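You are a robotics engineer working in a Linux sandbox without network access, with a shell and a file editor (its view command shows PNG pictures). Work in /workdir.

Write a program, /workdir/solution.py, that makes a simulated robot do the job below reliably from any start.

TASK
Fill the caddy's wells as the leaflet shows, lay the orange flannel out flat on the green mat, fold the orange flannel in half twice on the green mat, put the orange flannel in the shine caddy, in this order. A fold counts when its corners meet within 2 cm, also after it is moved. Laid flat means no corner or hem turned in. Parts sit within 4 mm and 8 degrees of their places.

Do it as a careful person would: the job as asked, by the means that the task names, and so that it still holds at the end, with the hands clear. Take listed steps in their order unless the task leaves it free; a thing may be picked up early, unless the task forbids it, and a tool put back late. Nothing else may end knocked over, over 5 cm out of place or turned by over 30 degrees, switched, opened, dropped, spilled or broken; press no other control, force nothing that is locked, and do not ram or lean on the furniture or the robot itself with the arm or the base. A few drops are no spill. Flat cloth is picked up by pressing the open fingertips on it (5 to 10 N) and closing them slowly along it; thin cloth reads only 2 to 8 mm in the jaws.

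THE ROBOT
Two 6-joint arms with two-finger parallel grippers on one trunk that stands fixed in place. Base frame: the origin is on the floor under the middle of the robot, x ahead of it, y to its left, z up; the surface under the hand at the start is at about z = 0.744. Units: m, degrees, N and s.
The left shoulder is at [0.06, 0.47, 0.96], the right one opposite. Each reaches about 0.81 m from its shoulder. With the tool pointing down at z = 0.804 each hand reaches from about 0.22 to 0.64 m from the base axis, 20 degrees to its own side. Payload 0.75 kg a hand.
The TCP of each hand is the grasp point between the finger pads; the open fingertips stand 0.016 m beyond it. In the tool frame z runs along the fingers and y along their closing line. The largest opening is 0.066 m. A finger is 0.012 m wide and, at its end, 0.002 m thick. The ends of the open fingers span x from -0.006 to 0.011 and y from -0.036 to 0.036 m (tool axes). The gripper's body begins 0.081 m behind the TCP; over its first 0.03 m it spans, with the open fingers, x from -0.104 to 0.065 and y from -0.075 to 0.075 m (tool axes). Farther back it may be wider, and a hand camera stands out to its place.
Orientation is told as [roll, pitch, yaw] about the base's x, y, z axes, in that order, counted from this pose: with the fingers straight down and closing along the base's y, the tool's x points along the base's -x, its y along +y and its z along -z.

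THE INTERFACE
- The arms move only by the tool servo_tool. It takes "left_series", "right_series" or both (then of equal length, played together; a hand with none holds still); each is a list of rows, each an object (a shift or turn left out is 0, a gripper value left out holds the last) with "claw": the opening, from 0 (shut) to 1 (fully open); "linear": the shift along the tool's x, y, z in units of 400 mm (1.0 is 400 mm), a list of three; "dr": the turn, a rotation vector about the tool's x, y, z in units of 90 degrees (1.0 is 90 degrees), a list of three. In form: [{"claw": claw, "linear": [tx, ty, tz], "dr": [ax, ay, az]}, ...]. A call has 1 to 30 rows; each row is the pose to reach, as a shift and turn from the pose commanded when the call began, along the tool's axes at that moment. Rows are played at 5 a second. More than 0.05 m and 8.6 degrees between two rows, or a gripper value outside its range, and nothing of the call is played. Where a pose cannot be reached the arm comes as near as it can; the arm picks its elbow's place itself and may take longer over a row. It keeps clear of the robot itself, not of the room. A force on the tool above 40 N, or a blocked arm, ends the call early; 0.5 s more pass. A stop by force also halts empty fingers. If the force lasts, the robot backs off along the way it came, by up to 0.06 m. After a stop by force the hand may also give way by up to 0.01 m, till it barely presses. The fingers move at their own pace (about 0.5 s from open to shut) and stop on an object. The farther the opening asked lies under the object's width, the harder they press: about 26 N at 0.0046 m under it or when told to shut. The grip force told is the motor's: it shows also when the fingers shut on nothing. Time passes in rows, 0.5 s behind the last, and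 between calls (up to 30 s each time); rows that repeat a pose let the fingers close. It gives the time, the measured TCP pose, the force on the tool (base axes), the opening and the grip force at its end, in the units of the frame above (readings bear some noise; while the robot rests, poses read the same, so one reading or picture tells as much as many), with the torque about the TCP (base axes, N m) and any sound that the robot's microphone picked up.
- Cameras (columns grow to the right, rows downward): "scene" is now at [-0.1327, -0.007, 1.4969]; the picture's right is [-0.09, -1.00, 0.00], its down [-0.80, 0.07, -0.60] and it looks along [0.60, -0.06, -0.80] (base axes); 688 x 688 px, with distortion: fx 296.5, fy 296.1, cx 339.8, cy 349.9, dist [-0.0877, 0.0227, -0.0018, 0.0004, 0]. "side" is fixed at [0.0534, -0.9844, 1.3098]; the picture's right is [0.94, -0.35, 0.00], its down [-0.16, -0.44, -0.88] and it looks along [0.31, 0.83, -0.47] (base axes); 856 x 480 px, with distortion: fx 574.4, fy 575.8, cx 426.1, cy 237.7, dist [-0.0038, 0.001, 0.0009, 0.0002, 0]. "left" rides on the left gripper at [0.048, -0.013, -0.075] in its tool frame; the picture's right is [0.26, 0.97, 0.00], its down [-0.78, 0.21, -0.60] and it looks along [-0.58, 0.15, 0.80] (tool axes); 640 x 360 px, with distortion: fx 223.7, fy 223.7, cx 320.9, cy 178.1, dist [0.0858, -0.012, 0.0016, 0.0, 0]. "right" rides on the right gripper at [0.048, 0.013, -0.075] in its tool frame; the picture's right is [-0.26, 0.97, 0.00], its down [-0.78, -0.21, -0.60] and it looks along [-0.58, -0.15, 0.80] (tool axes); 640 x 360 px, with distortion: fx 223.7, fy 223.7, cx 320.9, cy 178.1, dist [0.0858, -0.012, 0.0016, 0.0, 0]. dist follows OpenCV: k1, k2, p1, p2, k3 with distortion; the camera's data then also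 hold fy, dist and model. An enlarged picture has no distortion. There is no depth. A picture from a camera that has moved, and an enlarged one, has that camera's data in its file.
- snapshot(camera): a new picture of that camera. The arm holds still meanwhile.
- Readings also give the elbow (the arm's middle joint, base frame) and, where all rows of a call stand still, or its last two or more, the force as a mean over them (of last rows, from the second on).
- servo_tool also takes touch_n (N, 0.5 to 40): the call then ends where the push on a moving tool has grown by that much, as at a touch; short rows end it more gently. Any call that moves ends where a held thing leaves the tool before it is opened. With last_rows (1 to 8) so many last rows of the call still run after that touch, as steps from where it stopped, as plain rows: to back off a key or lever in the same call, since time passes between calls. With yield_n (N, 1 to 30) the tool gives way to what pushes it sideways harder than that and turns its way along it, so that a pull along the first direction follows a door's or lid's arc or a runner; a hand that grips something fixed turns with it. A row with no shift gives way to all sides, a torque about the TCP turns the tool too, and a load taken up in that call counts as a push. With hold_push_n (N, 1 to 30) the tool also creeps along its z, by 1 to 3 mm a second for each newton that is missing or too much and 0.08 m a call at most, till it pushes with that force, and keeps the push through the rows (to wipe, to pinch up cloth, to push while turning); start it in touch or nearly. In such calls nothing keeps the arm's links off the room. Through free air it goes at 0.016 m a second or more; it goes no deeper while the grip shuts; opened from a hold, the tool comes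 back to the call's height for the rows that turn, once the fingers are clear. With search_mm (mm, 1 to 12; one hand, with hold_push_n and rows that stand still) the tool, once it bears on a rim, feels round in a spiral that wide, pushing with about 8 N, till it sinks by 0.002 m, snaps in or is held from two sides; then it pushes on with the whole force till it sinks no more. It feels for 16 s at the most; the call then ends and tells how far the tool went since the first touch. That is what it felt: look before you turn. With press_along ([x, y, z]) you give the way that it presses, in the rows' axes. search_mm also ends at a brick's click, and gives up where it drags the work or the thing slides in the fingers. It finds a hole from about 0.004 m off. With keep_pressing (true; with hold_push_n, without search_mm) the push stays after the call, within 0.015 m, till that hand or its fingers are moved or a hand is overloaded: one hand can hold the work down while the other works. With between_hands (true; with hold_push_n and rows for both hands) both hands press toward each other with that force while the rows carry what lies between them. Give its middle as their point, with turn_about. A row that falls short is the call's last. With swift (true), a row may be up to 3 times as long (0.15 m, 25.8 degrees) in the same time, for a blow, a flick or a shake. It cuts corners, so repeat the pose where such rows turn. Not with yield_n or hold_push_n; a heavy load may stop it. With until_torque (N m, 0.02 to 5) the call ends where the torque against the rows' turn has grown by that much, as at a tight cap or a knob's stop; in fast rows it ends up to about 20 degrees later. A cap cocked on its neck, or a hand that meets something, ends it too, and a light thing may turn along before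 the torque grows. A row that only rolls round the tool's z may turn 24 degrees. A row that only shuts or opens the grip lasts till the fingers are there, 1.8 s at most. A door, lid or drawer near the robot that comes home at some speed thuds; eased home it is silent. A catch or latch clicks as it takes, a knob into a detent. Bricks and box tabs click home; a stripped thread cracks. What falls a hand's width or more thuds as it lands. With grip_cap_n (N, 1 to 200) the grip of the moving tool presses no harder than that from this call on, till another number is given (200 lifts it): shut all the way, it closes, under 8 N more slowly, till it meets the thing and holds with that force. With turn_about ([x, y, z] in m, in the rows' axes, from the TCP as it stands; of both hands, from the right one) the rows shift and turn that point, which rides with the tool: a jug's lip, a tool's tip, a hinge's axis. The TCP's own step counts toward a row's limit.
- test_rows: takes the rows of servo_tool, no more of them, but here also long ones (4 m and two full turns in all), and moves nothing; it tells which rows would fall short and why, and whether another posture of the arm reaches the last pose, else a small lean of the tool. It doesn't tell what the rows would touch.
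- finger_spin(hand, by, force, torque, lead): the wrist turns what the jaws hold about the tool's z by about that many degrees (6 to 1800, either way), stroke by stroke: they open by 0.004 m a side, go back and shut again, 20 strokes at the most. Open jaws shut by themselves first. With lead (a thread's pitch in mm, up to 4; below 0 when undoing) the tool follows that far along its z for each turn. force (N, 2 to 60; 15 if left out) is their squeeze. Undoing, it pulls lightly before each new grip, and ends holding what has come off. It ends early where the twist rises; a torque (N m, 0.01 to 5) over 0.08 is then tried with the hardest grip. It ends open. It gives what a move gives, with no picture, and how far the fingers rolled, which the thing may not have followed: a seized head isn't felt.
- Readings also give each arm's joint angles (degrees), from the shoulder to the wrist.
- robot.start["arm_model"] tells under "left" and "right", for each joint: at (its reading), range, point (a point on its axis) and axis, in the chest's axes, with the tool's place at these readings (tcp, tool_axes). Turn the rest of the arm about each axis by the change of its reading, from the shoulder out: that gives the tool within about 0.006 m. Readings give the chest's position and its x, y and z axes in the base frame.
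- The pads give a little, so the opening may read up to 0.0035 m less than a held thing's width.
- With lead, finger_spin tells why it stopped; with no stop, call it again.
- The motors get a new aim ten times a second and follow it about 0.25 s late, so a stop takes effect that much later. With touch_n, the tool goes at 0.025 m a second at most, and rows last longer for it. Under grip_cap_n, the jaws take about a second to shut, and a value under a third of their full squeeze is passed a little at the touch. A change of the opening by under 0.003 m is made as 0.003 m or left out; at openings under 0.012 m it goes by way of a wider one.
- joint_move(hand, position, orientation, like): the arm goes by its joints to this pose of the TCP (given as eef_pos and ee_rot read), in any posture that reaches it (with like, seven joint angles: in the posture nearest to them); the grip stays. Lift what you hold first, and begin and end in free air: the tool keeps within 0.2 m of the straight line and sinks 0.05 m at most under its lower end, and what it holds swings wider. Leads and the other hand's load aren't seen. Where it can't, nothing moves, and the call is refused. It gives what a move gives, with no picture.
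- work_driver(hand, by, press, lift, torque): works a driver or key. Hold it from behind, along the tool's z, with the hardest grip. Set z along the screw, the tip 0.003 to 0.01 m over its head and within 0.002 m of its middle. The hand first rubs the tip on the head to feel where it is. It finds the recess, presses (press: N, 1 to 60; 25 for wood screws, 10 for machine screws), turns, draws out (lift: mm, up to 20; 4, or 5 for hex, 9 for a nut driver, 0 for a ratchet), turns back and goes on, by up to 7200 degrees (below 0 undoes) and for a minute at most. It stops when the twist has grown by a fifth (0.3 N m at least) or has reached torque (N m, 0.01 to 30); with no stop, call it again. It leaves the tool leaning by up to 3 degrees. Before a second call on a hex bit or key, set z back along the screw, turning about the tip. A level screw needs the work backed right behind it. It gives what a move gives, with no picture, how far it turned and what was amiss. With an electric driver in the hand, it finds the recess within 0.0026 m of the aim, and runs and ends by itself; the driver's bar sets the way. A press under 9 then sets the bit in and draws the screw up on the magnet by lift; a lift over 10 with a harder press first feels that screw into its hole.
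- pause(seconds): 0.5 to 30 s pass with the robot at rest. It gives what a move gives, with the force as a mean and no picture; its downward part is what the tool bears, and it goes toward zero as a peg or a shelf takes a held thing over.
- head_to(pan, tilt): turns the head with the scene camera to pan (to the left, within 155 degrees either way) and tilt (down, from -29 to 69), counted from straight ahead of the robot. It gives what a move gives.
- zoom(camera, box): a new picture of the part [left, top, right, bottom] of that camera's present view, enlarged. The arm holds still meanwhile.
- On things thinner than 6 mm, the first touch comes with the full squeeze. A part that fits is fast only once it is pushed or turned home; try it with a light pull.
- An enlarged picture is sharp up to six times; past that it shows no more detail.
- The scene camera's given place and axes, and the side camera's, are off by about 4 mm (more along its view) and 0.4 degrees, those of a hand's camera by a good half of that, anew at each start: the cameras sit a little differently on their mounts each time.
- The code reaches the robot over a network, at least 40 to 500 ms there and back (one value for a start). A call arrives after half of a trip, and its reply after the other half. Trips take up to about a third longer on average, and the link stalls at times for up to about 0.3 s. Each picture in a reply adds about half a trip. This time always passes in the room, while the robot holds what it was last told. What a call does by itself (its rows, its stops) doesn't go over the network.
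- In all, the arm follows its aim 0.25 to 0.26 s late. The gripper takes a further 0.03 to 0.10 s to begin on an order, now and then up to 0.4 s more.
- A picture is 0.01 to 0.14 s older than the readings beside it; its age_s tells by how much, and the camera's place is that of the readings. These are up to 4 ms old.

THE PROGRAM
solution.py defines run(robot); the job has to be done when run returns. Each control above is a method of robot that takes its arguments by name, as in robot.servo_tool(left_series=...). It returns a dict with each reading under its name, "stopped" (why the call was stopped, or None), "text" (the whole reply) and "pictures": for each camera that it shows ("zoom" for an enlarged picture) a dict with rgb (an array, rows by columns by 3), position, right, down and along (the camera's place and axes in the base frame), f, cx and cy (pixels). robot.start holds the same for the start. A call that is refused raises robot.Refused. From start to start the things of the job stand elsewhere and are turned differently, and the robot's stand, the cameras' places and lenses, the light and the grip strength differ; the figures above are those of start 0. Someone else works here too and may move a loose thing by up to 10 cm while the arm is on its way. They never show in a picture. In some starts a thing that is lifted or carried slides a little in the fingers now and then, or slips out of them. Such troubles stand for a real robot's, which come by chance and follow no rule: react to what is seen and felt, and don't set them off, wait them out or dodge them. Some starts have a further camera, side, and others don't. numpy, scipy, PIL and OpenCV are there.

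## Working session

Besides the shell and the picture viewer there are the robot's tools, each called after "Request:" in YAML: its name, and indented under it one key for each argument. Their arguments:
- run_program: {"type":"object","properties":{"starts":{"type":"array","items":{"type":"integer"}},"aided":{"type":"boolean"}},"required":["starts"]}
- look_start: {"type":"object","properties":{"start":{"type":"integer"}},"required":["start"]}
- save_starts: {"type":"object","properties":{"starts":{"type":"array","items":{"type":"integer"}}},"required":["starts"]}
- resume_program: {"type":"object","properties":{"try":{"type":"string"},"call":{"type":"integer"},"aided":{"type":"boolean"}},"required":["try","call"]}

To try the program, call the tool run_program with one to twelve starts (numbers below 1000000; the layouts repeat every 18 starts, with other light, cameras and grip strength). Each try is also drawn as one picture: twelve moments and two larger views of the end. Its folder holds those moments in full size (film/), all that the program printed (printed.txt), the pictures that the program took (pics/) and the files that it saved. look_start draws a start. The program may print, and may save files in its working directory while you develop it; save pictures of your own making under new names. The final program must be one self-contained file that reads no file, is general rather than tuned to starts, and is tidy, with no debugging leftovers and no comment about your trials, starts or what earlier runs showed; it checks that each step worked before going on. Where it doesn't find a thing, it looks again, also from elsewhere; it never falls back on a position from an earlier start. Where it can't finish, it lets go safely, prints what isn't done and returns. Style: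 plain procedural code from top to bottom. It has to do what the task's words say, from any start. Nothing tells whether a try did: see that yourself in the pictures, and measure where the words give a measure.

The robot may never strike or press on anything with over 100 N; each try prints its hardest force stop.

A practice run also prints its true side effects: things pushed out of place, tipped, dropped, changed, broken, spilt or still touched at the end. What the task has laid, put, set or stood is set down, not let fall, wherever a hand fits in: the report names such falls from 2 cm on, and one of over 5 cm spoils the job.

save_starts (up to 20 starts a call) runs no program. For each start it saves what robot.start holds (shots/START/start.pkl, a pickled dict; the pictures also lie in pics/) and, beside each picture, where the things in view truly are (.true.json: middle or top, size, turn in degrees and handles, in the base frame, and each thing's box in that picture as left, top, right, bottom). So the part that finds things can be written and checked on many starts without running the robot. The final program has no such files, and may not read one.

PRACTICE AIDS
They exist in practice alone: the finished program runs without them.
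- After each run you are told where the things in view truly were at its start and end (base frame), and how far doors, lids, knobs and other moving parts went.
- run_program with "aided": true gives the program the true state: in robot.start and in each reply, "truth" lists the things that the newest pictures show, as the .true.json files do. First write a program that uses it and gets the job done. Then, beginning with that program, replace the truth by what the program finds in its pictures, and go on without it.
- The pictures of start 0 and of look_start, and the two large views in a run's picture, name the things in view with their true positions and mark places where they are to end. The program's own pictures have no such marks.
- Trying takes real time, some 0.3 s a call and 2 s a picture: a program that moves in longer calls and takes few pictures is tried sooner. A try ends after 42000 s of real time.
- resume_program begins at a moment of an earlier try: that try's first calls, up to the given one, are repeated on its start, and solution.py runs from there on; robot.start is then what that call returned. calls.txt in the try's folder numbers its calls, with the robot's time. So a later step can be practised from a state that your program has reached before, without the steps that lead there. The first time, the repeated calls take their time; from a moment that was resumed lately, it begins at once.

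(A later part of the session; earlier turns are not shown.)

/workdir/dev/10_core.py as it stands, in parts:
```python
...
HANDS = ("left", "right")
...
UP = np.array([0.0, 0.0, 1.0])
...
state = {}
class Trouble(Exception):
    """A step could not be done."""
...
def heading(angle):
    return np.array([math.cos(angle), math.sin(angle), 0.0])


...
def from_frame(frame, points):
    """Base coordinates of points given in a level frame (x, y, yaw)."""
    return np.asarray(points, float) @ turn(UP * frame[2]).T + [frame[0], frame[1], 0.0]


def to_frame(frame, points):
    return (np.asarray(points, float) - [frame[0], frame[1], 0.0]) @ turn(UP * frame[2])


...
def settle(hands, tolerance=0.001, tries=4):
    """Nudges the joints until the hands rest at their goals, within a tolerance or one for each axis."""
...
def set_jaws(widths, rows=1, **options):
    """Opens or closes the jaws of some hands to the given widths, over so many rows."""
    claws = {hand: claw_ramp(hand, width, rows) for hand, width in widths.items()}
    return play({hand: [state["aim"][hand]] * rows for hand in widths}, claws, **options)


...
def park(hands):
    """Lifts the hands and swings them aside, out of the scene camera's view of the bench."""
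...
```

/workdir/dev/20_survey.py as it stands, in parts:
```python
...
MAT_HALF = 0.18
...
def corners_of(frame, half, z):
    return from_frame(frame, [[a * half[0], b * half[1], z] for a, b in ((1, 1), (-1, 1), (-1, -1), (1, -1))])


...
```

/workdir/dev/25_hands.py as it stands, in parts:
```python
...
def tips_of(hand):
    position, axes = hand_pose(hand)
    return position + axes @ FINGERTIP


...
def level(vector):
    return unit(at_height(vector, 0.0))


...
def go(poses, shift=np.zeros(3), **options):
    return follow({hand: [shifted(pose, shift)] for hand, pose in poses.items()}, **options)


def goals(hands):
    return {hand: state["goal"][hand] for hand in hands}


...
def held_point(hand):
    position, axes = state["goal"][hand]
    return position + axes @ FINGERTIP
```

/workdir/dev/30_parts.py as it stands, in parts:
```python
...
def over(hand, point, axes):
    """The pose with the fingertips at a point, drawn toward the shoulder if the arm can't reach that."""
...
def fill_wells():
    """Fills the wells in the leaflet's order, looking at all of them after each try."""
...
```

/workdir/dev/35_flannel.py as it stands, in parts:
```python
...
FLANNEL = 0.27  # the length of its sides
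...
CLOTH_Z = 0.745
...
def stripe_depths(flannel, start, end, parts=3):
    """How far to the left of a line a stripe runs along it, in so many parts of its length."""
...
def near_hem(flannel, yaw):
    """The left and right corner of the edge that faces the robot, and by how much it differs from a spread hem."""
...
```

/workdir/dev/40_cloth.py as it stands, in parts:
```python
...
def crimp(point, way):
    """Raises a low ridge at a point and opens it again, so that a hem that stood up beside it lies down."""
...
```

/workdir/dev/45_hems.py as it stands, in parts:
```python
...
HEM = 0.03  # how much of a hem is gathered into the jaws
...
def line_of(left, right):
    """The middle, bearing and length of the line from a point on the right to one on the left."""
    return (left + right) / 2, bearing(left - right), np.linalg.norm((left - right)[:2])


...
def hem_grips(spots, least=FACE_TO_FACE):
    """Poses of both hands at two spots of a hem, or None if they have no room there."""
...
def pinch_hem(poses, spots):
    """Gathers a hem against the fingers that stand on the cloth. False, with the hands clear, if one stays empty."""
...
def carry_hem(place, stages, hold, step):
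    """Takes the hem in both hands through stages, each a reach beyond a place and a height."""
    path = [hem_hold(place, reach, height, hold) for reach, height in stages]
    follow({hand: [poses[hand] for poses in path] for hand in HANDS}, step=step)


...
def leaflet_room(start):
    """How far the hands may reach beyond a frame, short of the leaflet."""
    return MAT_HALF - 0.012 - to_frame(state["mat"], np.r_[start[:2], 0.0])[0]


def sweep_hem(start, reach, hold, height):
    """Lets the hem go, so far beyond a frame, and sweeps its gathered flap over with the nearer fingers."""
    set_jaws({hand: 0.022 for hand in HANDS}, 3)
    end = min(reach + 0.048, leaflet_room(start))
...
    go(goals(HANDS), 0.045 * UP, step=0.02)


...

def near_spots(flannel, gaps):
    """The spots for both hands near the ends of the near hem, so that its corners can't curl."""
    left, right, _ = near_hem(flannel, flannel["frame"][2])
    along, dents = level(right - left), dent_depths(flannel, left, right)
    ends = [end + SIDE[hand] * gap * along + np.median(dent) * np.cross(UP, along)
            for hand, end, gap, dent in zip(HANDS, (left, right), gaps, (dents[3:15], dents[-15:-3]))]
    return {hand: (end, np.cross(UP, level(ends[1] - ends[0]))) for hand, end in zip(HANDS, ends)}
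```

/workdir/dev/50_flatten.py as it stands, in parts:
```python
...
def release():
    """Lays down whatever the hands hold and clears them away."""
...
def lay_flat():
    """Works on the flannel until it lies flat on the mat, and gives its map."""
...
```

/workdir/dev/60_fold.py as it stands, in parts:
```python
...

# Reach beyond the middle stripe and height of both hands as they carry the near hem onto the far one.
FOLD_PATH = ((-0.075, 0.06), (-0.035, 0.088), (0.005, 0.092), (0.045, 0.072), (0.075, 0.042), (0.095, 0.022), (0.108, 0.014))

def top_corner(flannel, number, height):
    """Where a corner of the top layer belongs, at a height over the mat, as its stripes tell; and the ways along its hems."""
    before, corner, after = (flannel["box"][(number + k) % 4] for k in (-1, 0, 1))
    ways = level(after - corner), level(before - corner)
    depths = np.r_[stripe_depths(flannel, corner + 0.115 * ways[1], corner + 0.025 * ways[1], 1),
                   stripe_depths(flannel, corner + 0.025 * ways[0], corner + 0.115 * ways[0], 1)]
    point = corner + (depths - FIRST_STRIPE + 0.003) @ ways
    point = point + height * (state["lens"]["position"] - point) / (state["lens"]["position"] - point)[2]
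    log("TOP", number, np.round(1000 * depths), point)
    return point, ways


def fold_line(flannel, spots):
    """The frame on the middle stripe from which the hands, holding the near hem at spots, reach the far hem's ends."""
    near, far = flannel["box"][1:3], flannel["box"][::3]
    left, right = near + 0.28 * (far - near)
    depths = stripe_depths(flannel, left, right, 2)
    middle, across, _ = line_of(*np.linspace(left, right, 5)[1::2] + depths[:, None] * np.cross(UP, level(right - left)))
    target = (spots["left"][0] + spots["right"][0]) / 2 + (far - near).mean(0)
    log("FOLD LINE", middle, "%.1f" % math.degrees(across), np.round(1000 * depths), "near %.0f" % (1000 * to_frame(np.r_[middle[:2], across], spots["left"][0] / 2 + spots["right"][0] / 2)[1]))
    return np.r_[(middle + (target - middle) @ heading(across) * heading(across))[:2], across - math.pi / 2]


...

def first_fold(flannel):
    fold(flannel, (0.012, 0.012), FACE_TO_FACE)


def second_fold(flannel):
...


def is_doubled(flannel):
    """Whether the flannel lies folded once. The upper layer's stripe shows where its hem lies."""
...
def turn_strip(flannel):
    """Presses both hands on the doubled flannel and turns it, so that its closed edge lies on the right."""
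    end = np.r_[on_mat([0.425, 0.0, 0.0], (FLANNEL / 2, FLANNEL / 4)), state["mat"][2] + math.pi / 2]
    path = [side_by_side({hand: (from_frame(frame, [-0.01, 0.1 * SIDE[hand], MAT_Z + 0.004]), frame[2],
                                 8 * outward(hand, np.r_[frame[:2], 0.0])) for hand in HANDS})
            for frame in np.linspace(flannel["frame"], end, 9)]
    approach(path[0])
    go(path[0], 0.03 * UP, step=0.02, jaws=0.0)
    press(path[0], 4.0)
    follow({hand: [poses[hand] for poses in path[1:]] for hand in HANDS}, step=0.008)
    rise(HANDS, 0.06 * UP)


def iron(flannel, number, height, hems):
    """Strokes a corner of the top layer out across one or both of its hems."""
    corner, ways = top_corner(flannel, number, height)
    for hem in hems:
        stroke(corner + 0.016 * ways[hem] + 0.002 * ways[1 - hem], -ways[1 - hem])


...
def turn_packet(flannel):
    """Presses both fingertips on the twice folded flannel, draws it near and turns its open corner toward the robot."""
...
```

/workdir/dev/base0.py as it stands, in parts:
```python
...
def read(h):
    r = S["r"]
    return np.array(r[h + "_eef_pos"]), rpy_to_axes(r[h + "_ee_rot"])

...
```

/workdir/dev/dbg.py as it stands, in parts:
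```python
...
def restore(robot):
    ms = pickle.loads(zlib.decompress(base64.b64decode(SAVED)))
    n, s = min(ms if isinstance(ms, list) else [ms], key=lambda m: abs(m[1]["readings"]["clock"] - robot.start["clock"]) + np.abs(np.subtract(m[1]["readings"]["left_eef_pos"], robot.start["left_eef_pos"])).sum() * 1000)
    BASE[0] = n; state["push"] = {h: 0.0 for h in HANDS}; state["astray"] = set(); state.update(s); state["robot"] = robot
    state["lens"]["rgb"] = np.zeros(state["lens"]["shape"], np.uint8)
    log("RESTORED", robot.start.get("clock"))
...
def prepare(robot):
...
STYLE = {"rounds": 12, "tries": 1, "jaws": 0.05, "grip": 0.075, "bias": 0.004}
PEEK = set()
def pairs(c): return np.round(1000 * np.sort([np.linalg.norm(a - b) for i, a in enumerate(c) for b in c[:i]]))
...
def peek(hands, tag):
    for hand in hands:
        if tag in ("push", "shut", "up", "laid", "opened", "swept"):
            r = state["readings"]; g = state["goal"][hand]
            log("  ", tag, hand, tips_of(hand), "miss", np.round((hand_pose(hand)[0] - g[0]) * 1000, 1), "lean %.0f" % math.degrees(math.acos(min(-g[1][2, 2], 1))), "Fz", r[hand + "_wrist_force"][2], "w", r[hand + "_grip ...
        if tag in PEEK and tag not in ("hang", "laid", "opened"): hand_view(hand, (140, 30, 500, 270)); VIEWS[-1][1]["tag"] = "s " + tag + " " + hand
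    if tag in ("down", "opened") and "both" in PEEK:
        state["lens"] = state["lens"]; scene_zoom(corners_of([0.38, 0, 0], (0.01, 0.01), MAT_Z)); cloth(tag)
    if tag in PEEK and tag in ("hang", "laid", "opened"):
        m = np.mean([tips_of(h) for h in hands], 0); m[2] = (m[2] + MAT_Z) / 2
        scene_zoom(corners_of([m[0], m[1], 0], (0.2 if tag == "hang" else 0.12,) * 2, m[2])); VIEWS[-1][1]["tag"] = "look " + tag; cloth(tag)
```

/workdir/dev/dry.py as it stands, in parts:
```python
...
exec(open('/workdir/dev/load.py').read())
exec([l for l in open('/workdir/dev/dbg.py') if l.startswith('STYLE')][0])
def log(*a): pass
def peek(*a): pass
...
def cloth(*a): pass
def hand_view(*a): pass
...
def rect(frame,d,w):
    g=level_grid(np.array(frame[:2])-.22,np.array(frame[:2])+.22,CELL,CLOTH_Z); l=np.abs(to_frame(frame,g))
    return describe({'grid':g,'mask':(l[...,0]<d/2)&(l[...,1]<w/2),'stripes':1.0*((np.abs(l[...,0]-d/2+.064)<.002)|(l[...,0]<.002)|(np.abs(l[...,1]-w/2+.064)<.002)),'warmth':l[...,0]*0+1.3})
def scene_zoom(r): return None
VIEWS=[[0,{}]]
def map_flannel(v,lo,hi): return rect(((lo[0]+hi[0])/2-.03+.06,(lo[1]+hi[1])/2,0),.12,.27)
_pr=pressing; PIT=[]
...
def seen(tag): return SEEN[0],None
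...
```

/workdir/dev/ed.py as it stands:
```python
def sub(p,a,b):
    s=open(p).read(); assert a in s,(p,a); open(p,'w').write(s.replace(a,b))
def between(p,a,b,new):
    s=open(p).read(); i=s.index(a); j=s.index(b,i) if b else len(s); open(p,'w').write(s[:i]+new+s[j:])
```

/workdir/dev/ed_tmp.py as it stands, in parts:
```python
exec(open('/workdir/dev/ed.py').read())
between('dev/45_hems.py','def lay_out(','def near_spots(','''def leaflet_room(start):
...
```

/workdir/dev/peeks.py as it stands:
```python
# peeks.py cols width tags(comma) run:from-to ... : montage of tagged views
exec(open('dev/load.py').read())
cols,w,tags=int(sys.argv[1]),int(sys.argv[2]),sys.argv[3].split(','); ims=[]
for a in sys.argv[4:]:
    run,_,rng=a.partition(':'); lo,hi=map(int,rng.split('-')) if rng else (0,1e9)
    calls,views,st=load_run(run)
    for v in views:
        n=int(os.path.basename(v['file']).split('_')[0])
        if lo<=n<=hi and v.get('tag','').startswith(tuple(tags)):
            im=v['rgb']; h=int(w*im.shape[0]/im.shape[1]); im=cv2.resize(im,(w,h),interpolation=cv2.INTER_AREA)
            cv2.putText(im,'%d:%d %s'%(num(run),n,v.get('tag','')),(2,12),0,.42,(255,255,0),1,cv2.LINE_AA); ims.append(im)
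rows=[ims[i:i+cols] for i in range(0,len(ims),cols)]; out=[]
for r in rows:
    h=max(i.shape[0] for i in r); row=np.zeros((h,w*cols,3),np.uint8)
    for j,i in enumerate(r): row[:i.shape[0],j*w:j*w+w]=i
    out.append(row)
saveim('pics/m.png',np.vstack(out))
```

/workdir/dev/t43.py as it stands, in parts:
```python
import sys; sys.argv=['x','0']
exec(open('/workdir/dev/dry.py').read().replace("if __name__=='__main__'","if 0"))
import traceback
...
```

View /workdir/pics/m.png

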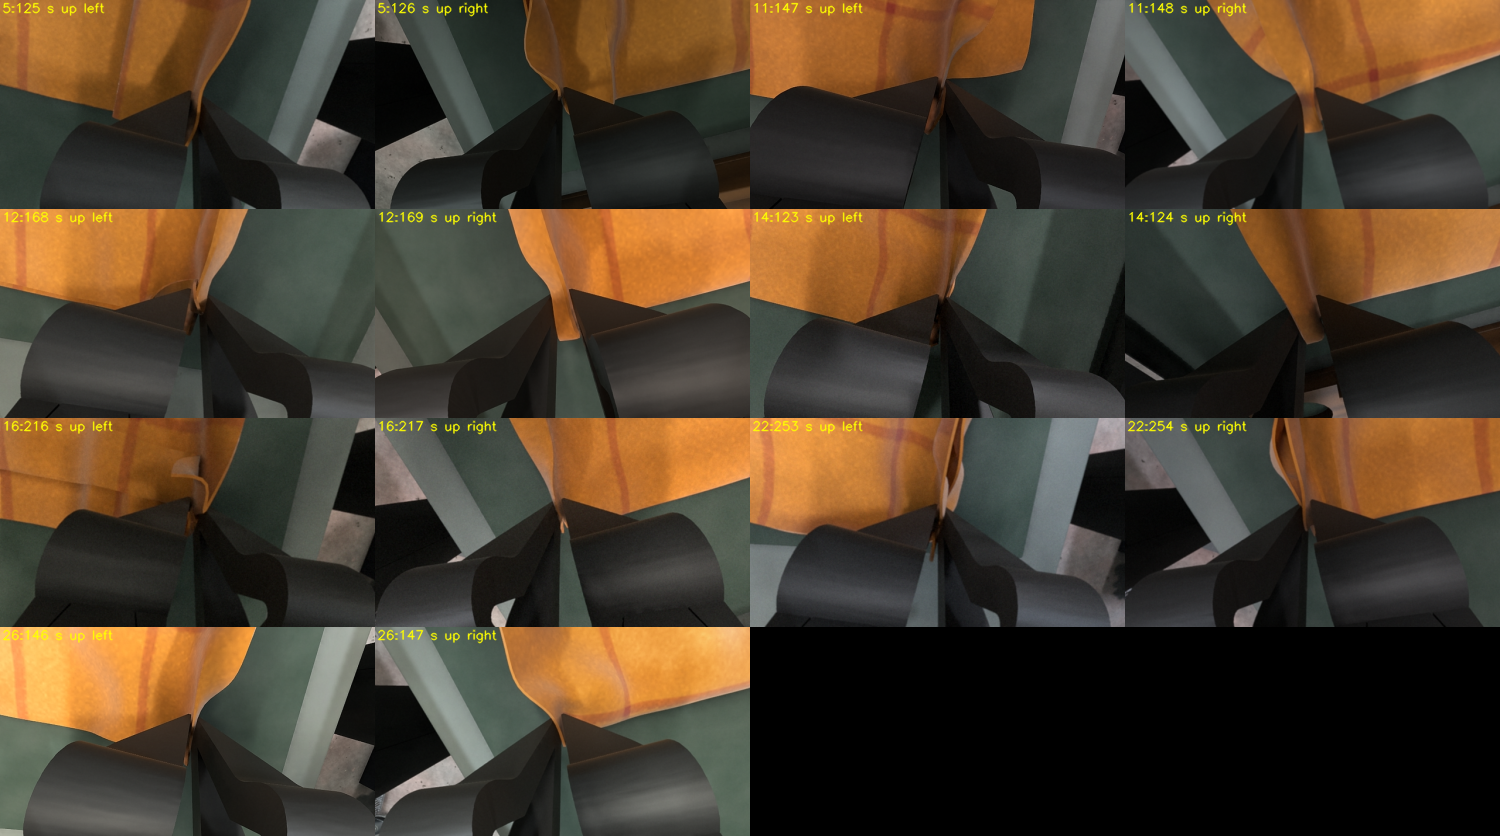

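```bash
cd /workdir
cat > /tmp/p.py <<'E'
exec(open('/workdir/dev/ed.py').read())
p='/workdir/dev/60_fold.py'
between(p,'# Reach beyond the middle','def top_corner','''# The way of the hands over the fold: reach beyond it and height, as shares of the cloth's length from there to the jaws.
FOLD_PATH = np.array([(-0.69, 0.55), (-0.32, 0.81), (0.05, 0.85), (0.42, 0.67), (0.69, 0.39), (0.88, 0.2), (1.0, 0.13)])


''')
between(p,'def fold_line','def first_fold','''def fold_marks(flannel, spots):
    """The points of the middle stripe over which the hands, holding the near hem at spots, pass to the far hem's ends."""
    near, far = flannel["box"][1:3], flannel["box"][::3]
    left, right = near + 0.28 * (far - near)
    depths = stripe_depths(flannel, left, right, 2)
    middle, across, _ = line_of(*np.linspace(left, right, 5)[1::2] + depths[:, None] * np.cross(UP, level(right - left)))
    ends = np.array([spots[hand][0] for hand in HANDS]) + (far - near).mean(0)
    return middle + np.outer((ends - middle) @ heading(across), heading(across))


def far_hem(flannel, yaw):
    """The frame at the middle of the far hem, and its length."""
    right, left, _ = near_hem(flannel, yaw + math.pi)
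    middle, across, length = line_of(left, right)
    return np.r_[middle[:2], across - math.pi / 2], length


def draw_taut(flannel, hold):
    """Pulls the flannel toward the robot by the held hem. Gives the frame of its far hem before and after."""
    before, length = far_hem(flannel, flannel["frame"][2])
    yaw, room = state["mat"][2], MAT_HALF - length / 2
    start = np.r_[line_of(held_point("left"), held_point("right"))[0][:2], yaw]
    end = np.r_[min(0.275, state["mat"][0] - 0.087), np.clip(before[1], state["mat"][1] - room, state["mat"][1] + room), yaw]
    carry_hem(end, [(0.0, 0.022)], hold, 0.01)
    settle(HANDS, 0.002, 1)
    guess = np.r_[from_frame(end, [FLANNEL - HEM, 0.0, 0.0])[:2], yaw]
    region = corners_of(guess, (0.06, length / 2 + 0.04), CLOTH_Z)
    drawn = map_flannel(scene_zoom(corners_of(guess, (0.1, length / 2 + 0.04), CLOTH_Z)), region.min(0) - [0.06, 0, 0], region.max(0))
    VIEWS[-1][1]["tag"] = "look taut"; cloth("taut")
    after, shown = (guess, 0.0) if drawn is None else far_hem(drawn, yaw)
    log("TAUT before", before, "after", after, "guess", guess, "length %.0f %.0f" % (1000 * length, 1000 * shown))
    if abs(shown - length) > 0.012:  # the hands hide a corner
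        after[1] = (before[1] + guess[1]) / 2
    return before, after


def fold(flannel, gaps, pitch):
    """Both hands pinch the near hem, these gaps from its ends, carry it onto the far one and sweep the gathered flap over.

    Each goes as far beyond the middle stripe as it truly holds the cloth before it."""
    spots = near_spots(flannel, gaps)
    poses, hold = hem_grips(spots, pitch), (line_of(spots["left"][0], spots["right"][0])[2], pitch)
    if poses is None:
        raise Trouble("the flannel's hem is out of reach")
    if pinch_hem(poses, spots):
        before, after = draw_taut(flannel, hold)
        marks = from_frame(after, to_frame(before, fold_marks(flannel, spots)))
        way = np.cross(level(marks[0] - marks[1]), UP)
        lengths = np.clip([(mark - tips_of(hand)) @ way + 0.002 for hand, mark in zip(HANDS, marks)], 0.08, 0.125)
        middle, across, _ = line_of(*marks + lengths[:, None] * way)
        line = np.r_[(middle - lengths.mean() * heading(across - math.pi / 2))[:2], across - math.pi / 2]
        log("FOLD LINE", line, "lengths", np.round(1000 * lengths))
        carry_hem(line, lengths.mean() * FOLD_PATH[:3], hold, 0.015)
        peek(HANDS, "top")
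        carry_hem(line, lengths.mean() * FOLD_PATH[3:], hold, 0.015)
        settle(HANDS, 0.0015, 2)
        peek(HANDS, "laid")
        sweep_hem(line, lengths.mean(), FLANNEL / 2 + 0.022, hold, 0.007)


''')
sub(p,'state["mat"][2] + math.pi / 2]\n    path','state["mat"][2] + math.pi / 2 + 0.06]\n    path')
p='/workdir/dev/45_hems.py'
between(p,'def sweep_hem','def near_spots','''def sweep_hem(start, reach, end, hold, height):
    """Lets the hem go, so far beyond a frame, and sweeps its gathered flap over with the nearer fingers."""
    set_jaws({hand: 0.022 for hand in HANDS}, 3)
    end = min(end, leaflet_room(start))
    carry_hem(start, [((reach + end) / 2, 0.015), (end, height)], hold, 0.008)
    peek(HANDS, "swept")
    go(goals(HANDS), 0.045 * UP, step=0.02)


def lay_out(start, hold):
    """Lays the rest of the flannel down beyond its landed hem."""
    reach = min(FLANNEL - HEM, leaflet_room(start))
    carry_hem(start, [(reach - 0.02, 0.06), (reach, 0.018)], hold, 0.02)
    sweep_hem(start, reach, reach + 0.048, hold, 0.01)


''')
p='/workdir/dev/dbg.py'
sub(p,'''hand_view(hand, (140, 30, 500, 270));''','''hand_view(hand, None if tag == "top" else (140, 30, 500, 270));''')
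p='/workdir/dev/dry.py'
sub(p,"def map_flannel(v,lo,hi): return rect(((lo[0]+hi[0])/2-.03+.06,(lo[1]+hi[1])/2,0),.12,.27)","def map_flannel(v,lo,hi): return rect(((lo[0]+hi[0])/2-.03+.06,(lo[1]+hi[1])/2,0),.12,.27) if hi[0]-lo[0]>.19 else None")
E
python3 /tmp/p.py; cat > dev/e53.py <<'E'

def after(tag):
    release()
    return seen("look " + tag)[0]

def folds(f):
    PEEK.update(["laid", "top"])
    for _ in range(3):
        first_fold(f)
        f = after("first_fold")
        if f["area"] < 0.8 * FLANNEL ** 2: break
    is_doubled(f)
    turn_strip(f)
    f = after("drawn fold")
    for _ in range(3):
        second_fold(f)
        f = after("second_fold")
        if f["area"] < 0.42 * FLANNEL ** 2: break
    turn_packet(f)
    f = after("turned fold")
    iron(f, 1, 0.007, [1])
    f = after("ironed fold")
    c, ways = top_corner(f, 1, 0.007)
    crimp(c + 0.02 * ways[1] + 0.025 * ways[0], ways[0])
    f = after("crimped fold")
    log("PAIRS", pairs(cloth("end")))

@guarded
def run(robot):
    if "SAVED" in globals():
        restore(robot)
    else:
        prepare(robot)
        fill_wells()
        park(HANDS)
    STYLE["rounds"] = 10
    folds(lay_flat())
E
grep -n "fill_wells" -B1 -A3 dev/e50.py dev/e40.py | head -20; python3 dev/dry.py 0 f1 f2 | cut -c1-200;  python3 dev/dry.py 3 f1 f2 | cut -c1-200; dev/build.sh dev/_state.py dev/e53.py
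```

```text
dev/e50.py-14-    prepare(robot)
dev/e50.py:15:    fill_wells()
dev/e50.py-16-    mark("filled")
dev/e50.py-17-    PEEK.update(["opened"])
dev/e50.py-18-    STYLE["rounds"] = 10
--
dev/e40.py-4-    prepare(robot)
dev/e40.py:5:    fill_wells()
dev/e40.py-6-    mark("filled")
dev/e40.py-7-    PEEK.update(["laid", "opened"])
dev/e40.py-8-    undone = []
f1  0 [14, 14]  l q2< 72 q4  -16..  0 q5  38.. 89 q6   -0.. 58 j  9 x0.277 r q2< 58 q4   -0.. 29 q5  22.. 89 q6  -78..  0 j  7 x0.276 short 0 clash 0
f1  1 [14, 14]  l q2< 72 q4  -16..  0 q5  38.. 89 q6   -0.. 58 j  9 x0.277 r q2< 58 q4   -0.. 27 q5  23.. 89 q6  -78..  0 j  7 x0.276 short 0 clash 0
f1  5 [14, 14]  l q2< 64 q4  -21..  0 q5  26.. 89 q6   -0.. 69 j  7 x0.276 r q2< 73 q4   -0.. 16 q5  31.. 89 q6  -60..  0 j 11 x0.277 short 0 clash 0
f1 14 [14, 14]  l q2< 55 q4  -52..  0 q5  17.. 89 q6   -0..107 j 16 x0.259 r q2< 63 q4   -0.. 47 q5  17.. 89 q6  -96..  0 j 16 x0.259 short 0 clash 0
f1 16 [14, 14]  l q2< 68 q4  -18..  0 q5  28.. 89 q6   -0.. 64 j  9 x0.276 r q2< 67 q4   -0.. 18 q5  28.. 89 q6  -64..  0 j  9 x0.276 short 0 clash 0
f2  0 [-18, -18]  l q2< 73 q4  -20..  0 q5  28.. 89 q6 -140..  0 j 10 x0.276 r q2< 71 q4   -0.. 22 q5  23.. 89 q6   -0..132 j  9 x0.276 short 0 clash 0
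f2  1 [-18, -18]  l q2< 73 q4  -20..  0 q5  31.. 89 q6 -137..  0 j  9 x0.276 r q2< 71 q4   -0.. 22 q5  26.. 89 q6   -0..128 j  9 x0.276 short 0 clash 0
f2  5 [-18, -18]  l q2< 73 q4  -20..  0 q5  25.. 89 q6 -137..  0 j 10 x0.276 r q2< 72 q4   -0.. 20 q5  25.. 89 q6   -0..136 j 10 x0.276 short 0 clash 0
f2 14 [-18, -18]  l q2< 66 q4  -52..  0 q5  20.. 89 q6 -143..  0 j 18 x0.258 r q2< 65 q4   -0.. 53 q5  20.. 89 q6   -0..142 j 18 x0.258 short 8 clash 0
f2 16 [-18, -18]  l q2< 73 q4  -20..  0 q5  29.. 89 q6 -133..  0 j  9 x0.276 r q2< 72 q4   -0.. 20 q5  28.. 89 q6   -0..133 j  9 x0.276 short 0 clash 0
f1  0 [14, 14]  l q2< 74 q4  -17..  1 q5  39.. 90 q6   -0.. 62 j  8 x0.244 r q2< 58 q4   -6.. 24 q5  22.. 89 q6  -77..  1 j  7 x0.256 short 0 clash 0
f1  1 [14, 14]  l q2< 74 q4  -17..  1 q5  40.. 90 q6   -0.. 62 j  8 x0.245 r q2< 58 q4   -6.. 21 q5  23.. 89 q6  -78..  1 j  7 x0.256 short 0 clash 0
f1  5 [14, 14]  l q2< 68 q4  -20..  1 q5  27.. 90 q6   -0.. 69 j  7 x0.250 r q2< 71 q4   -6.. 10 q5  31.. 89 q6  -60..  1 j 10 x0.256 short 0 clash 0
ERR File "/workdir/dev/60_fold.py", line 82, in first_fold
    fold(flannel, (0.012, 0.012), FACE_TO_FACE)
    ~~~~^^^^^^^^^^^^^^^^^^^^^^^^^^^^^^^^^^^^^^^
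  File "/workdir/dev/60_fold.py", line 64, in fold
    raise Trouble("the flannel's hem is out of reach")
Trouble: the flannel's hem is out of reach

f1 14 [None, None]  short 0 clash 0
f1 16 [14, 14]  l q2< 72 q4  -20..  1 q5  33.. 90 q6   -0.. 65 j  9 x0.249 r q2< 68 q4   -6.. 12 q5  28.. 89 q6  -64..  1 j  9 x0.256 short 0 clash 0
f2  0 [-18, -18]  l q2< 74 q4  -24..  1 q5  29.. 90 q6 -140..  1 j 10 x0.244 r q2< 72 q4   -6.. 17 q5  22.. 89 q6    0..133 j  9 x0.253 short 0 clash 0
f2  1 [-18, -18]  l q2< 74 q4  -24..  1 q5  32.. 90 q6 -136..  1 j  9 x0.244 r q2< 72 q4   -6.. 17 q5  26.. 89 q6    0..129 j  9 x0.253 short 0 clash 0
f2  5 [-18, -18]  l q2< 74 q4  -22..  1 q5  26.. 90 q6 -136..  1 j 10 x0.245 r q2< 72 q4   -6.. 14 q5  24.. 89 q6    0..137 j 10 x0.253 short 0 clash 0
ERR ile "/workdir/dev/60_fold.py", line 86, in second_fold
    fold(flannel, (0.018, 0.014), BACK_TO_BACK)
    ~~~~^^^^^^^^^^^^^^^^^^^^^^^^^^^^^^^^^^^^^^^
  File "/workdir/dev/60_fold.py", line 64, in fold
    raise Trouble("the flannel's hem is out of reach")
Trouble: the flannel's hem is out of reach

f2 14 [None, None]  short 0 clash 0
f2 16 [-18, -18]  l q2< 74 q4  -22..  1 q5  30.. 90 q6 -133..  1 j  9 x0.246 r q2< 72 q4   -6.. 14 q5  28.. 89 q6    0..133 j  9 x0.253 short 0 clash 0
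2480 solution.py
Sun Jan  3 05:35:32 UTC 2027
```

Request:
resume_program:
  try: "101_start9"
  call: 294
  aided: true

```text
start 9: the program ran to its end; ended at 656 s after 121 calls; force stops 0; side effects: none; picture: runs/106_start9/film.png
truly, at the start (base frame, m): wax tin middle [0.348, 0.399, 0.753], turned 103.0 degrees; dauber middle [0.3, 0.301, 0.779], turned 110.0 degrees; cream jar middle [0.374, 0.479, 0.764], turned -29.0 degrees; edge dye bottle middle [0.424, 0.316, 0.777], turned 65.0 degrees; orange flannel middle [0.589, 0.411, 0.756], its own corners [[0.614, 0.402, 0.741], [0.597, 0.319, 0.741], [0.643, 0.329, 0.742], [0.491, 0.436, 0.741]], 34% lying open; green mat top [0.445, 0.065, 0.744], turned -90.0 degrees; caddy top [0.475, -0.26, 0.746], turned -90.0 degrees; shine caddy middle [0.435, -0.26, 0.756], turned -90.0 degrees; steel shank middle [0.38, 0.673, 0.76], turned 0.0 degrees; heel dowel middle [0.473, 0.675, 0.769], turned 0.0 degrees; heel dowel middle [0.518, 0.675, 0.769], turned 0.0 degrees; rubber top piece middle [0.344, 0.735, 0.762], turned 0.0 degrees
truly, at the end (base frame, m): wax tin middle [0.332, -0.173, 0.759], turned 5.0 degrees; dauber middle [0.332, -0.237, 0.785], turned 94.0 degrees; cream jar middle [0.331, -0.295, 0.77], turned -92.0 degrees; edge dye bottle middle [0.331, -0.352, 0.783], turned 48.0 degrees; orange flannel middle [0.385, -0.016, 0.748], its own corners [[0.335, 0.063, 0.746], [0.344, 0.067, 0.749], [0.35, 0.067, 0.748], [0.349, 0.065, 0.746]], 28% lying open; green mat top [0.445, 0.065, 0.744], turned -90.0 degrees; caddy top [0.475, -0.259, 0.746], turned -90.0 degrees; steel shank middle [0.38, 0.673, 0.76], turned 0.0 degrees; rubber top piece middle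 [0.344, 0.735, 0.762], turned 0.0 degrees; heel dowel middle [0.473, 0.675, 0.769], turned 0.0 degrees; cork filler middle [0.447, 0.736, 0.76], turned 0.0 degrees; dark heel lift middle [0.344, 0.823, 0.761], turned 0.0 degrees; toe half middle [0.478, -0.698, 0.761], turned 0.0 degrees; heel dowel middle [0.518, 0.675, 0.769], turned 0.0 degrees; toe half middle [0.477, -0.782, 0.761], turned 0.0 degrees; dark heel lift middle [0.444, 0.823, 0.761], turned 0.0 degrees
```

```bash
cd /workdir && cat runs/106_start9/log.txt | cut -c1-220 | tail -60; python3 dev/t82.py runs/106_start9; python3 dev/peeks.py 5 300 "look taut,look laid,look first_fold,look drawn,look second_fold,look turned,look ironed,look crimped,s top" runs/106_start9
```

```text
296 t451 CLOTH look round0 A 1.056 S [275. 278. 272. 283.] G [4. 1. 2. 2.] N 3 [  2.   1.   2.  -3.  -3.  -2. 273.] 0.98 [[0.58, 0.171, 0.759], [0.318, 0.173, 0.747], [0.312, -0.1, 0.745], [0.583, -0.095, 0.758]] top 0.7
296 t451 MARK look round0
296 t451 FLAT? dents 0.004 gaps 0.004 tucks 0.003
304 t465    push left [0.3216 0.1624 0.7476] miss [-1.5  0.9 -0.6] lean 14 Fz 10.6 w 0.0401 0.1
304 t465    push right [ 0.3206 -0.0856  0.7476] miss [ 2.3  2.  -0.6] lean 14 Fz 7.8 w 0.0401 0.5
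306 t470    shut left [0.3397 0.1603 0.7477] miss [-4.4 -1.  -0.6] lean 14 Fz 10.9 w 0.0018 24.2
306 t470    shut right [ 0.3338 -0.0847  0.7476] miss [-5.4  3.6 -0.6] lean 14 Fz 8.2 w 0.0034 5.7
308 t472    up left [0.3434 0.1582 0.7705] miss [-0.7 -2.8  2.3] lean 14 Fz -4.8 w 0.0013 24.0
308 t472    up right [ 0.3373 -0.0839  0.7706] miss [-1.9  4.1  2.3] lean 14 Fz -4.8 w 0.0027 4.4
308 t472 HEM ['0.0018', '0.0028']
310 t475 CLOTH taut 0.95 [[0.531, 0.162, 0.758], [0.279, 0.167, 0.775], [0.279, -0.098, 0.765], [0.522, -0.107, 0.759]] top 0.778 sides [0.2692 0.2526 0.2652 0.2432]
310 t475 TAUT before [0.5902 0.0387 0.0049] after [ 0.5356  0.0274 -0.0405] guess [0.515  0.039  0.0012] length 273 276
310 t475 FOLD LINE [ 0.3932  0.0462 -0.1286] lengths [125. 110.]
316 t484    laid left [0.5264 0.1538 0.7603] miss [ 0.6 -1.   1. ] lean 14 Fz 2.1 w 0.0013 23.9
316 t484    laid right [ 0.4939 -0.0932  0.7571] miss [ 0.3 -0.8 -2.2] lean 14 Fz -3.4 w 0.0027 4.9
317 t484 CLOTH laid 0.48 [[0.537, 0.161, 0.758], [0.532, 0.157, 0.768], [0.496, -0.107, 0.755], [0.516, -0.107, 0.758]] top 0.77 sides [0.2688 0.0119 0.2668 0.0202]
319 t487    swept left [0.5653 0.1506 0.7525] miss [0.5 0.9 1.5] lean 15 Fz 4.3 w 0.022 0.1
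319 t487    swept right [ 0.5336 -0.098   0.7516] miss [ 0.8 -0.5  0.6] lean 14 Fz 2.0 w 0.0224 0.2
323 t494 CLOTH look first_fold A 0.524 S [277. 138. 278. 133.] G [1. 3. 3. 0.] N 7 [  3.   3.   1.   7.   3.   6. 278.] 0.5 [[0.542, 0.16, 0.755], [0.545, 0.155, 0.756], [0.519, -0.11, 0.756], [0.519, -0.109, 0.747]] top
323 t494 MARK look first_fold
323 t494 PAIRS [  6.   9. 265. 266. 270. 271.]
323 t494 DOUBLED [0.072 0.068 0.071]
339 t528 CLOTH look drawn fold A 0.524 S [137. 276. 137. 283.] G [ 2. 11.  1.  2.] N 95 [  9.   2.   6.   9.   7.   7. 134.] 0.49 [[0.301, 0.06, 0.754], [0.305, 0.062, 0.756], [0.572, 0.053, 0.756], [0.571, 0.053, 0.747]
339 t528 MARK look drawn fold
339 t528 PAIRS [  5.   9. 266. 267. 270. 271.]
347 t540    push left [0.3046 0.0443 0.7488] miss [-1.9  0.8  0.4] lean 18 Fz 10.3 w 0.04 0.0
347 t540    push right [ 0.3054 -0.0558  0.7495] miss [0.6 2.6 1. ] lean 18 Fz 7.3 w 0.0395 0.0
348 t543 STOPPED servo_tool stopped in row 8 (right hand): the held thing left the tool; the commanded pose is now the measured one
351 t548    shut left [0.32   0.0386 0.7494] miss [-7.4 -4.7  1.1] lean 18 Fz 13.5 w 0.0032 5.9
351 t548    shut right [ 0.3175 -0.0538  0.7491] miss [-8.1  5.2  0.7] lean 18 Fz 13.7 w 0.0091 23.9
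353 t551    up left [0.3246 0.0404 0.7697] miss [-2.9 -2.8  1.3] lean 18 Fz -4.0 w 0.0029 5.3
353 t551    up right [ 0.3224 -0.0565  0.7682] miss [-3.4  2.4 -0.3] lean 18 Fz -5.9 w 0.009 24.5
353 t551 HEM ['0.0030', '0.0095']
356 t554 CLOTH taut 0.48 [[0.276, 0.058, 0.774], [0.277, 0.06, 0.779], [0.529, 0.039, 0.756], [0.529, 0.04, 0.748]] top 0.779 sides [0.255  0.0055 0.2539 0.0081]
356 t554 TAUT before [ 0.5727 -0.0111  0.0236] after [ 0.5258 -0.0251 -0.0453] guess [ 0.515  -0.0108  0.0012] length 135 136
356 t554 FOLD LINE [ 0.3908 -0.0104 -0.1645] lengths [123. 117.]
362 t563    laid left [0.5155 0.0164 0.7606] miss [-2.5 -3.8  0.9] lean 24 Fz -3.9 w 0.003 5.8
362 t563    laid right [ 0.5006 -0.0811  0.7572] miss [-0.7 -0.6 -2.4] lean 18 Fz -5.6 w 0.0091 23.9
363 t563 CLOTH laid 0.27 [[0.519, 0.034, 0.77], [0.523, 0.039, 0.771], [0.541, 0.033, 0.759], [0.542, 0.035, 0.749]] top 0.771 sides [0.0312 0.0065 0.0224 0.0102]
365 t567    swept left [0.5574 0.017  0.7573] miss [3.2 2.7 6.3] lean 33 Fz 6.6 w 0.0224 0.1
365 t567    swept right [ 0.5388 -0.0905  0.751 ] miss [ 1.4 -4.   0. ] lean 18 Fz 3.4 w 0.0221 0.1
372 t579 CLOTH look second_fold A 0.291 S [155. 141. 145. 147.] G [ 4.  6.  2. 20.] N 86 [  5.   5.   3.   8.   5.   5. 147.] 0.28 [[0.57, 0.038, 0.748], [0.574, 0.03, 0.75], [0.574, 0.024, 0.749], [0.572, 0.025, 0.746]]
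372 t579 MARK look second_fold
372 t579 PAIRS [ 4.  6.  7.  9. 13. 15.]
386 t606 CLOTH look turned fold A 0.289 S [143. 146. 140. 149.] G [3. 7. 2. 4.] N 90 [  8.   2.   2.   2.   3.   5. 141.] 0.28 [[0.338, 0.069, 0.747], [0.346, 0.073, 0.75], [0.352, 0.073, 0.748], [0.352, 0.071, 0.746]] t
386 t606 MARK look turned fold
386 t606 PAIRS [ 3.  6.  7.  9. 14. 15.]
386 t606 TOP 1 [70. 67.] [0.3334 0.0648 0.752 ]
386 t606 STROKE left [0.3484 0.0588 0.752 ] -14 0
395 t621    swept left [0.3365 0.0222 0.7506] miss [-3.8 -4.6  2.1] lean 2 Fz 1.4 w 0.066 0.1
400 t629 CLOTH look ironed fold A 0.289 S [143. 147. 140. 149.] G [3. 6. 2. 4.] N 91 [  7.   3.   2.   3.   3.   5. 141.] 0.28 [[0.333, 0.064, 0.747], [0.341, 0.068, 0.749], [0.347, 0.067, 0.748], [0.347, 0.065, 0.746]] 
400 t629 MARK look ironed fold
400 t629 PAIRS [ 3.  6.  7.  9. 14. 14.]
400 t629 TOP 1 [71. 67.] [0.3283 0.0591 0.752 ]
408 t644 STOPPED servo_tool stopped in row 6 (left hand): the held thing left the tool; the commanded pose is now the measured one
415 t656 CLOTH look crimped fold A 0.290 S [142. 147. 141. 148.] G [3. 7. 3. 4.] N 90 [  7.   2.   2.   2.   3.   5. 141.] 0.28 [[0.335, 0.063, 0.746], [0.344, 0.067, 0.749], [0.35, 0.067, 0.748], [0.349, 0.065, 0.746]] 
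415 t656 MARK look crimped fold
415 t656 PAIRS [ 3.  6.  6. 10. 14. 16.]
415 t656 CLOTH end 0.28 [[0.335, 0.063, 0.746], [0.344, 0.067, 0.749], [0.35, 0.067, 0.748], [0.349, 0.065, 0.746]] top 0.769 sides [0.0141 0.0103 0.0061 0.003 ]
415 t656 PAIRS [ 3.  6.  6. 10. 14. 16.]
== runs/106_start9
     flat far L (580 171 15) R (583 -95 14) near L (318 173  3) R (312 -100  1)
 310 taut        L (-252   5 31) A (531 162 14)  R (-243   9 21) A (522 -107 15) 
 317 laid        L ( -5  -4 24) A (537 161 14)  R (-20   0 11) A (516 -107 14) l[526 154] miss [ 1 -1  1] lean 14 r[494 -93] miss [ 0 -1 -2] lean 14
 323 first_fold  L (  3  -5 12) A (542 160 11)  R (  0  -1 12) A (519 -109  3) 
 339 drawn       L (  4   2 12) A (301  60 10)  R (  1   0 12) A (571  53  3) 
 356 taut        L (  1   2 35) A (276  58 30)  R (  0  -1 12) A (529  40  4) 
 363 laid        (542  35  5) ( -1  -2 15) (-19   4 27) (-23  -1 26) max 31 l[516  16] miss [-2 -4  1] lean 24 r[501 -81] miss [-1 -1 -2] lean 18
 372 second_fold (572  25  2) (  2  -1  5) (  2   5  6) ( -2  13  4) max 15 
 386 turned      (352  71  2) (  0   2  4) ( -6   2  6) (-14  -2  3) max 15 
 400 ironed      (347  65  2) (  0   2  4) ( -6   3  5) (-14  -1  3) max 14 
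 415 crimped     (349  65  2) (  1   2  4) ( -5   2  5) (-14  -2  2) max 16 
 415 end         (349  65  2) (  1   2  4) ( -5   2  5) (-14  -2  2) max 16 
```

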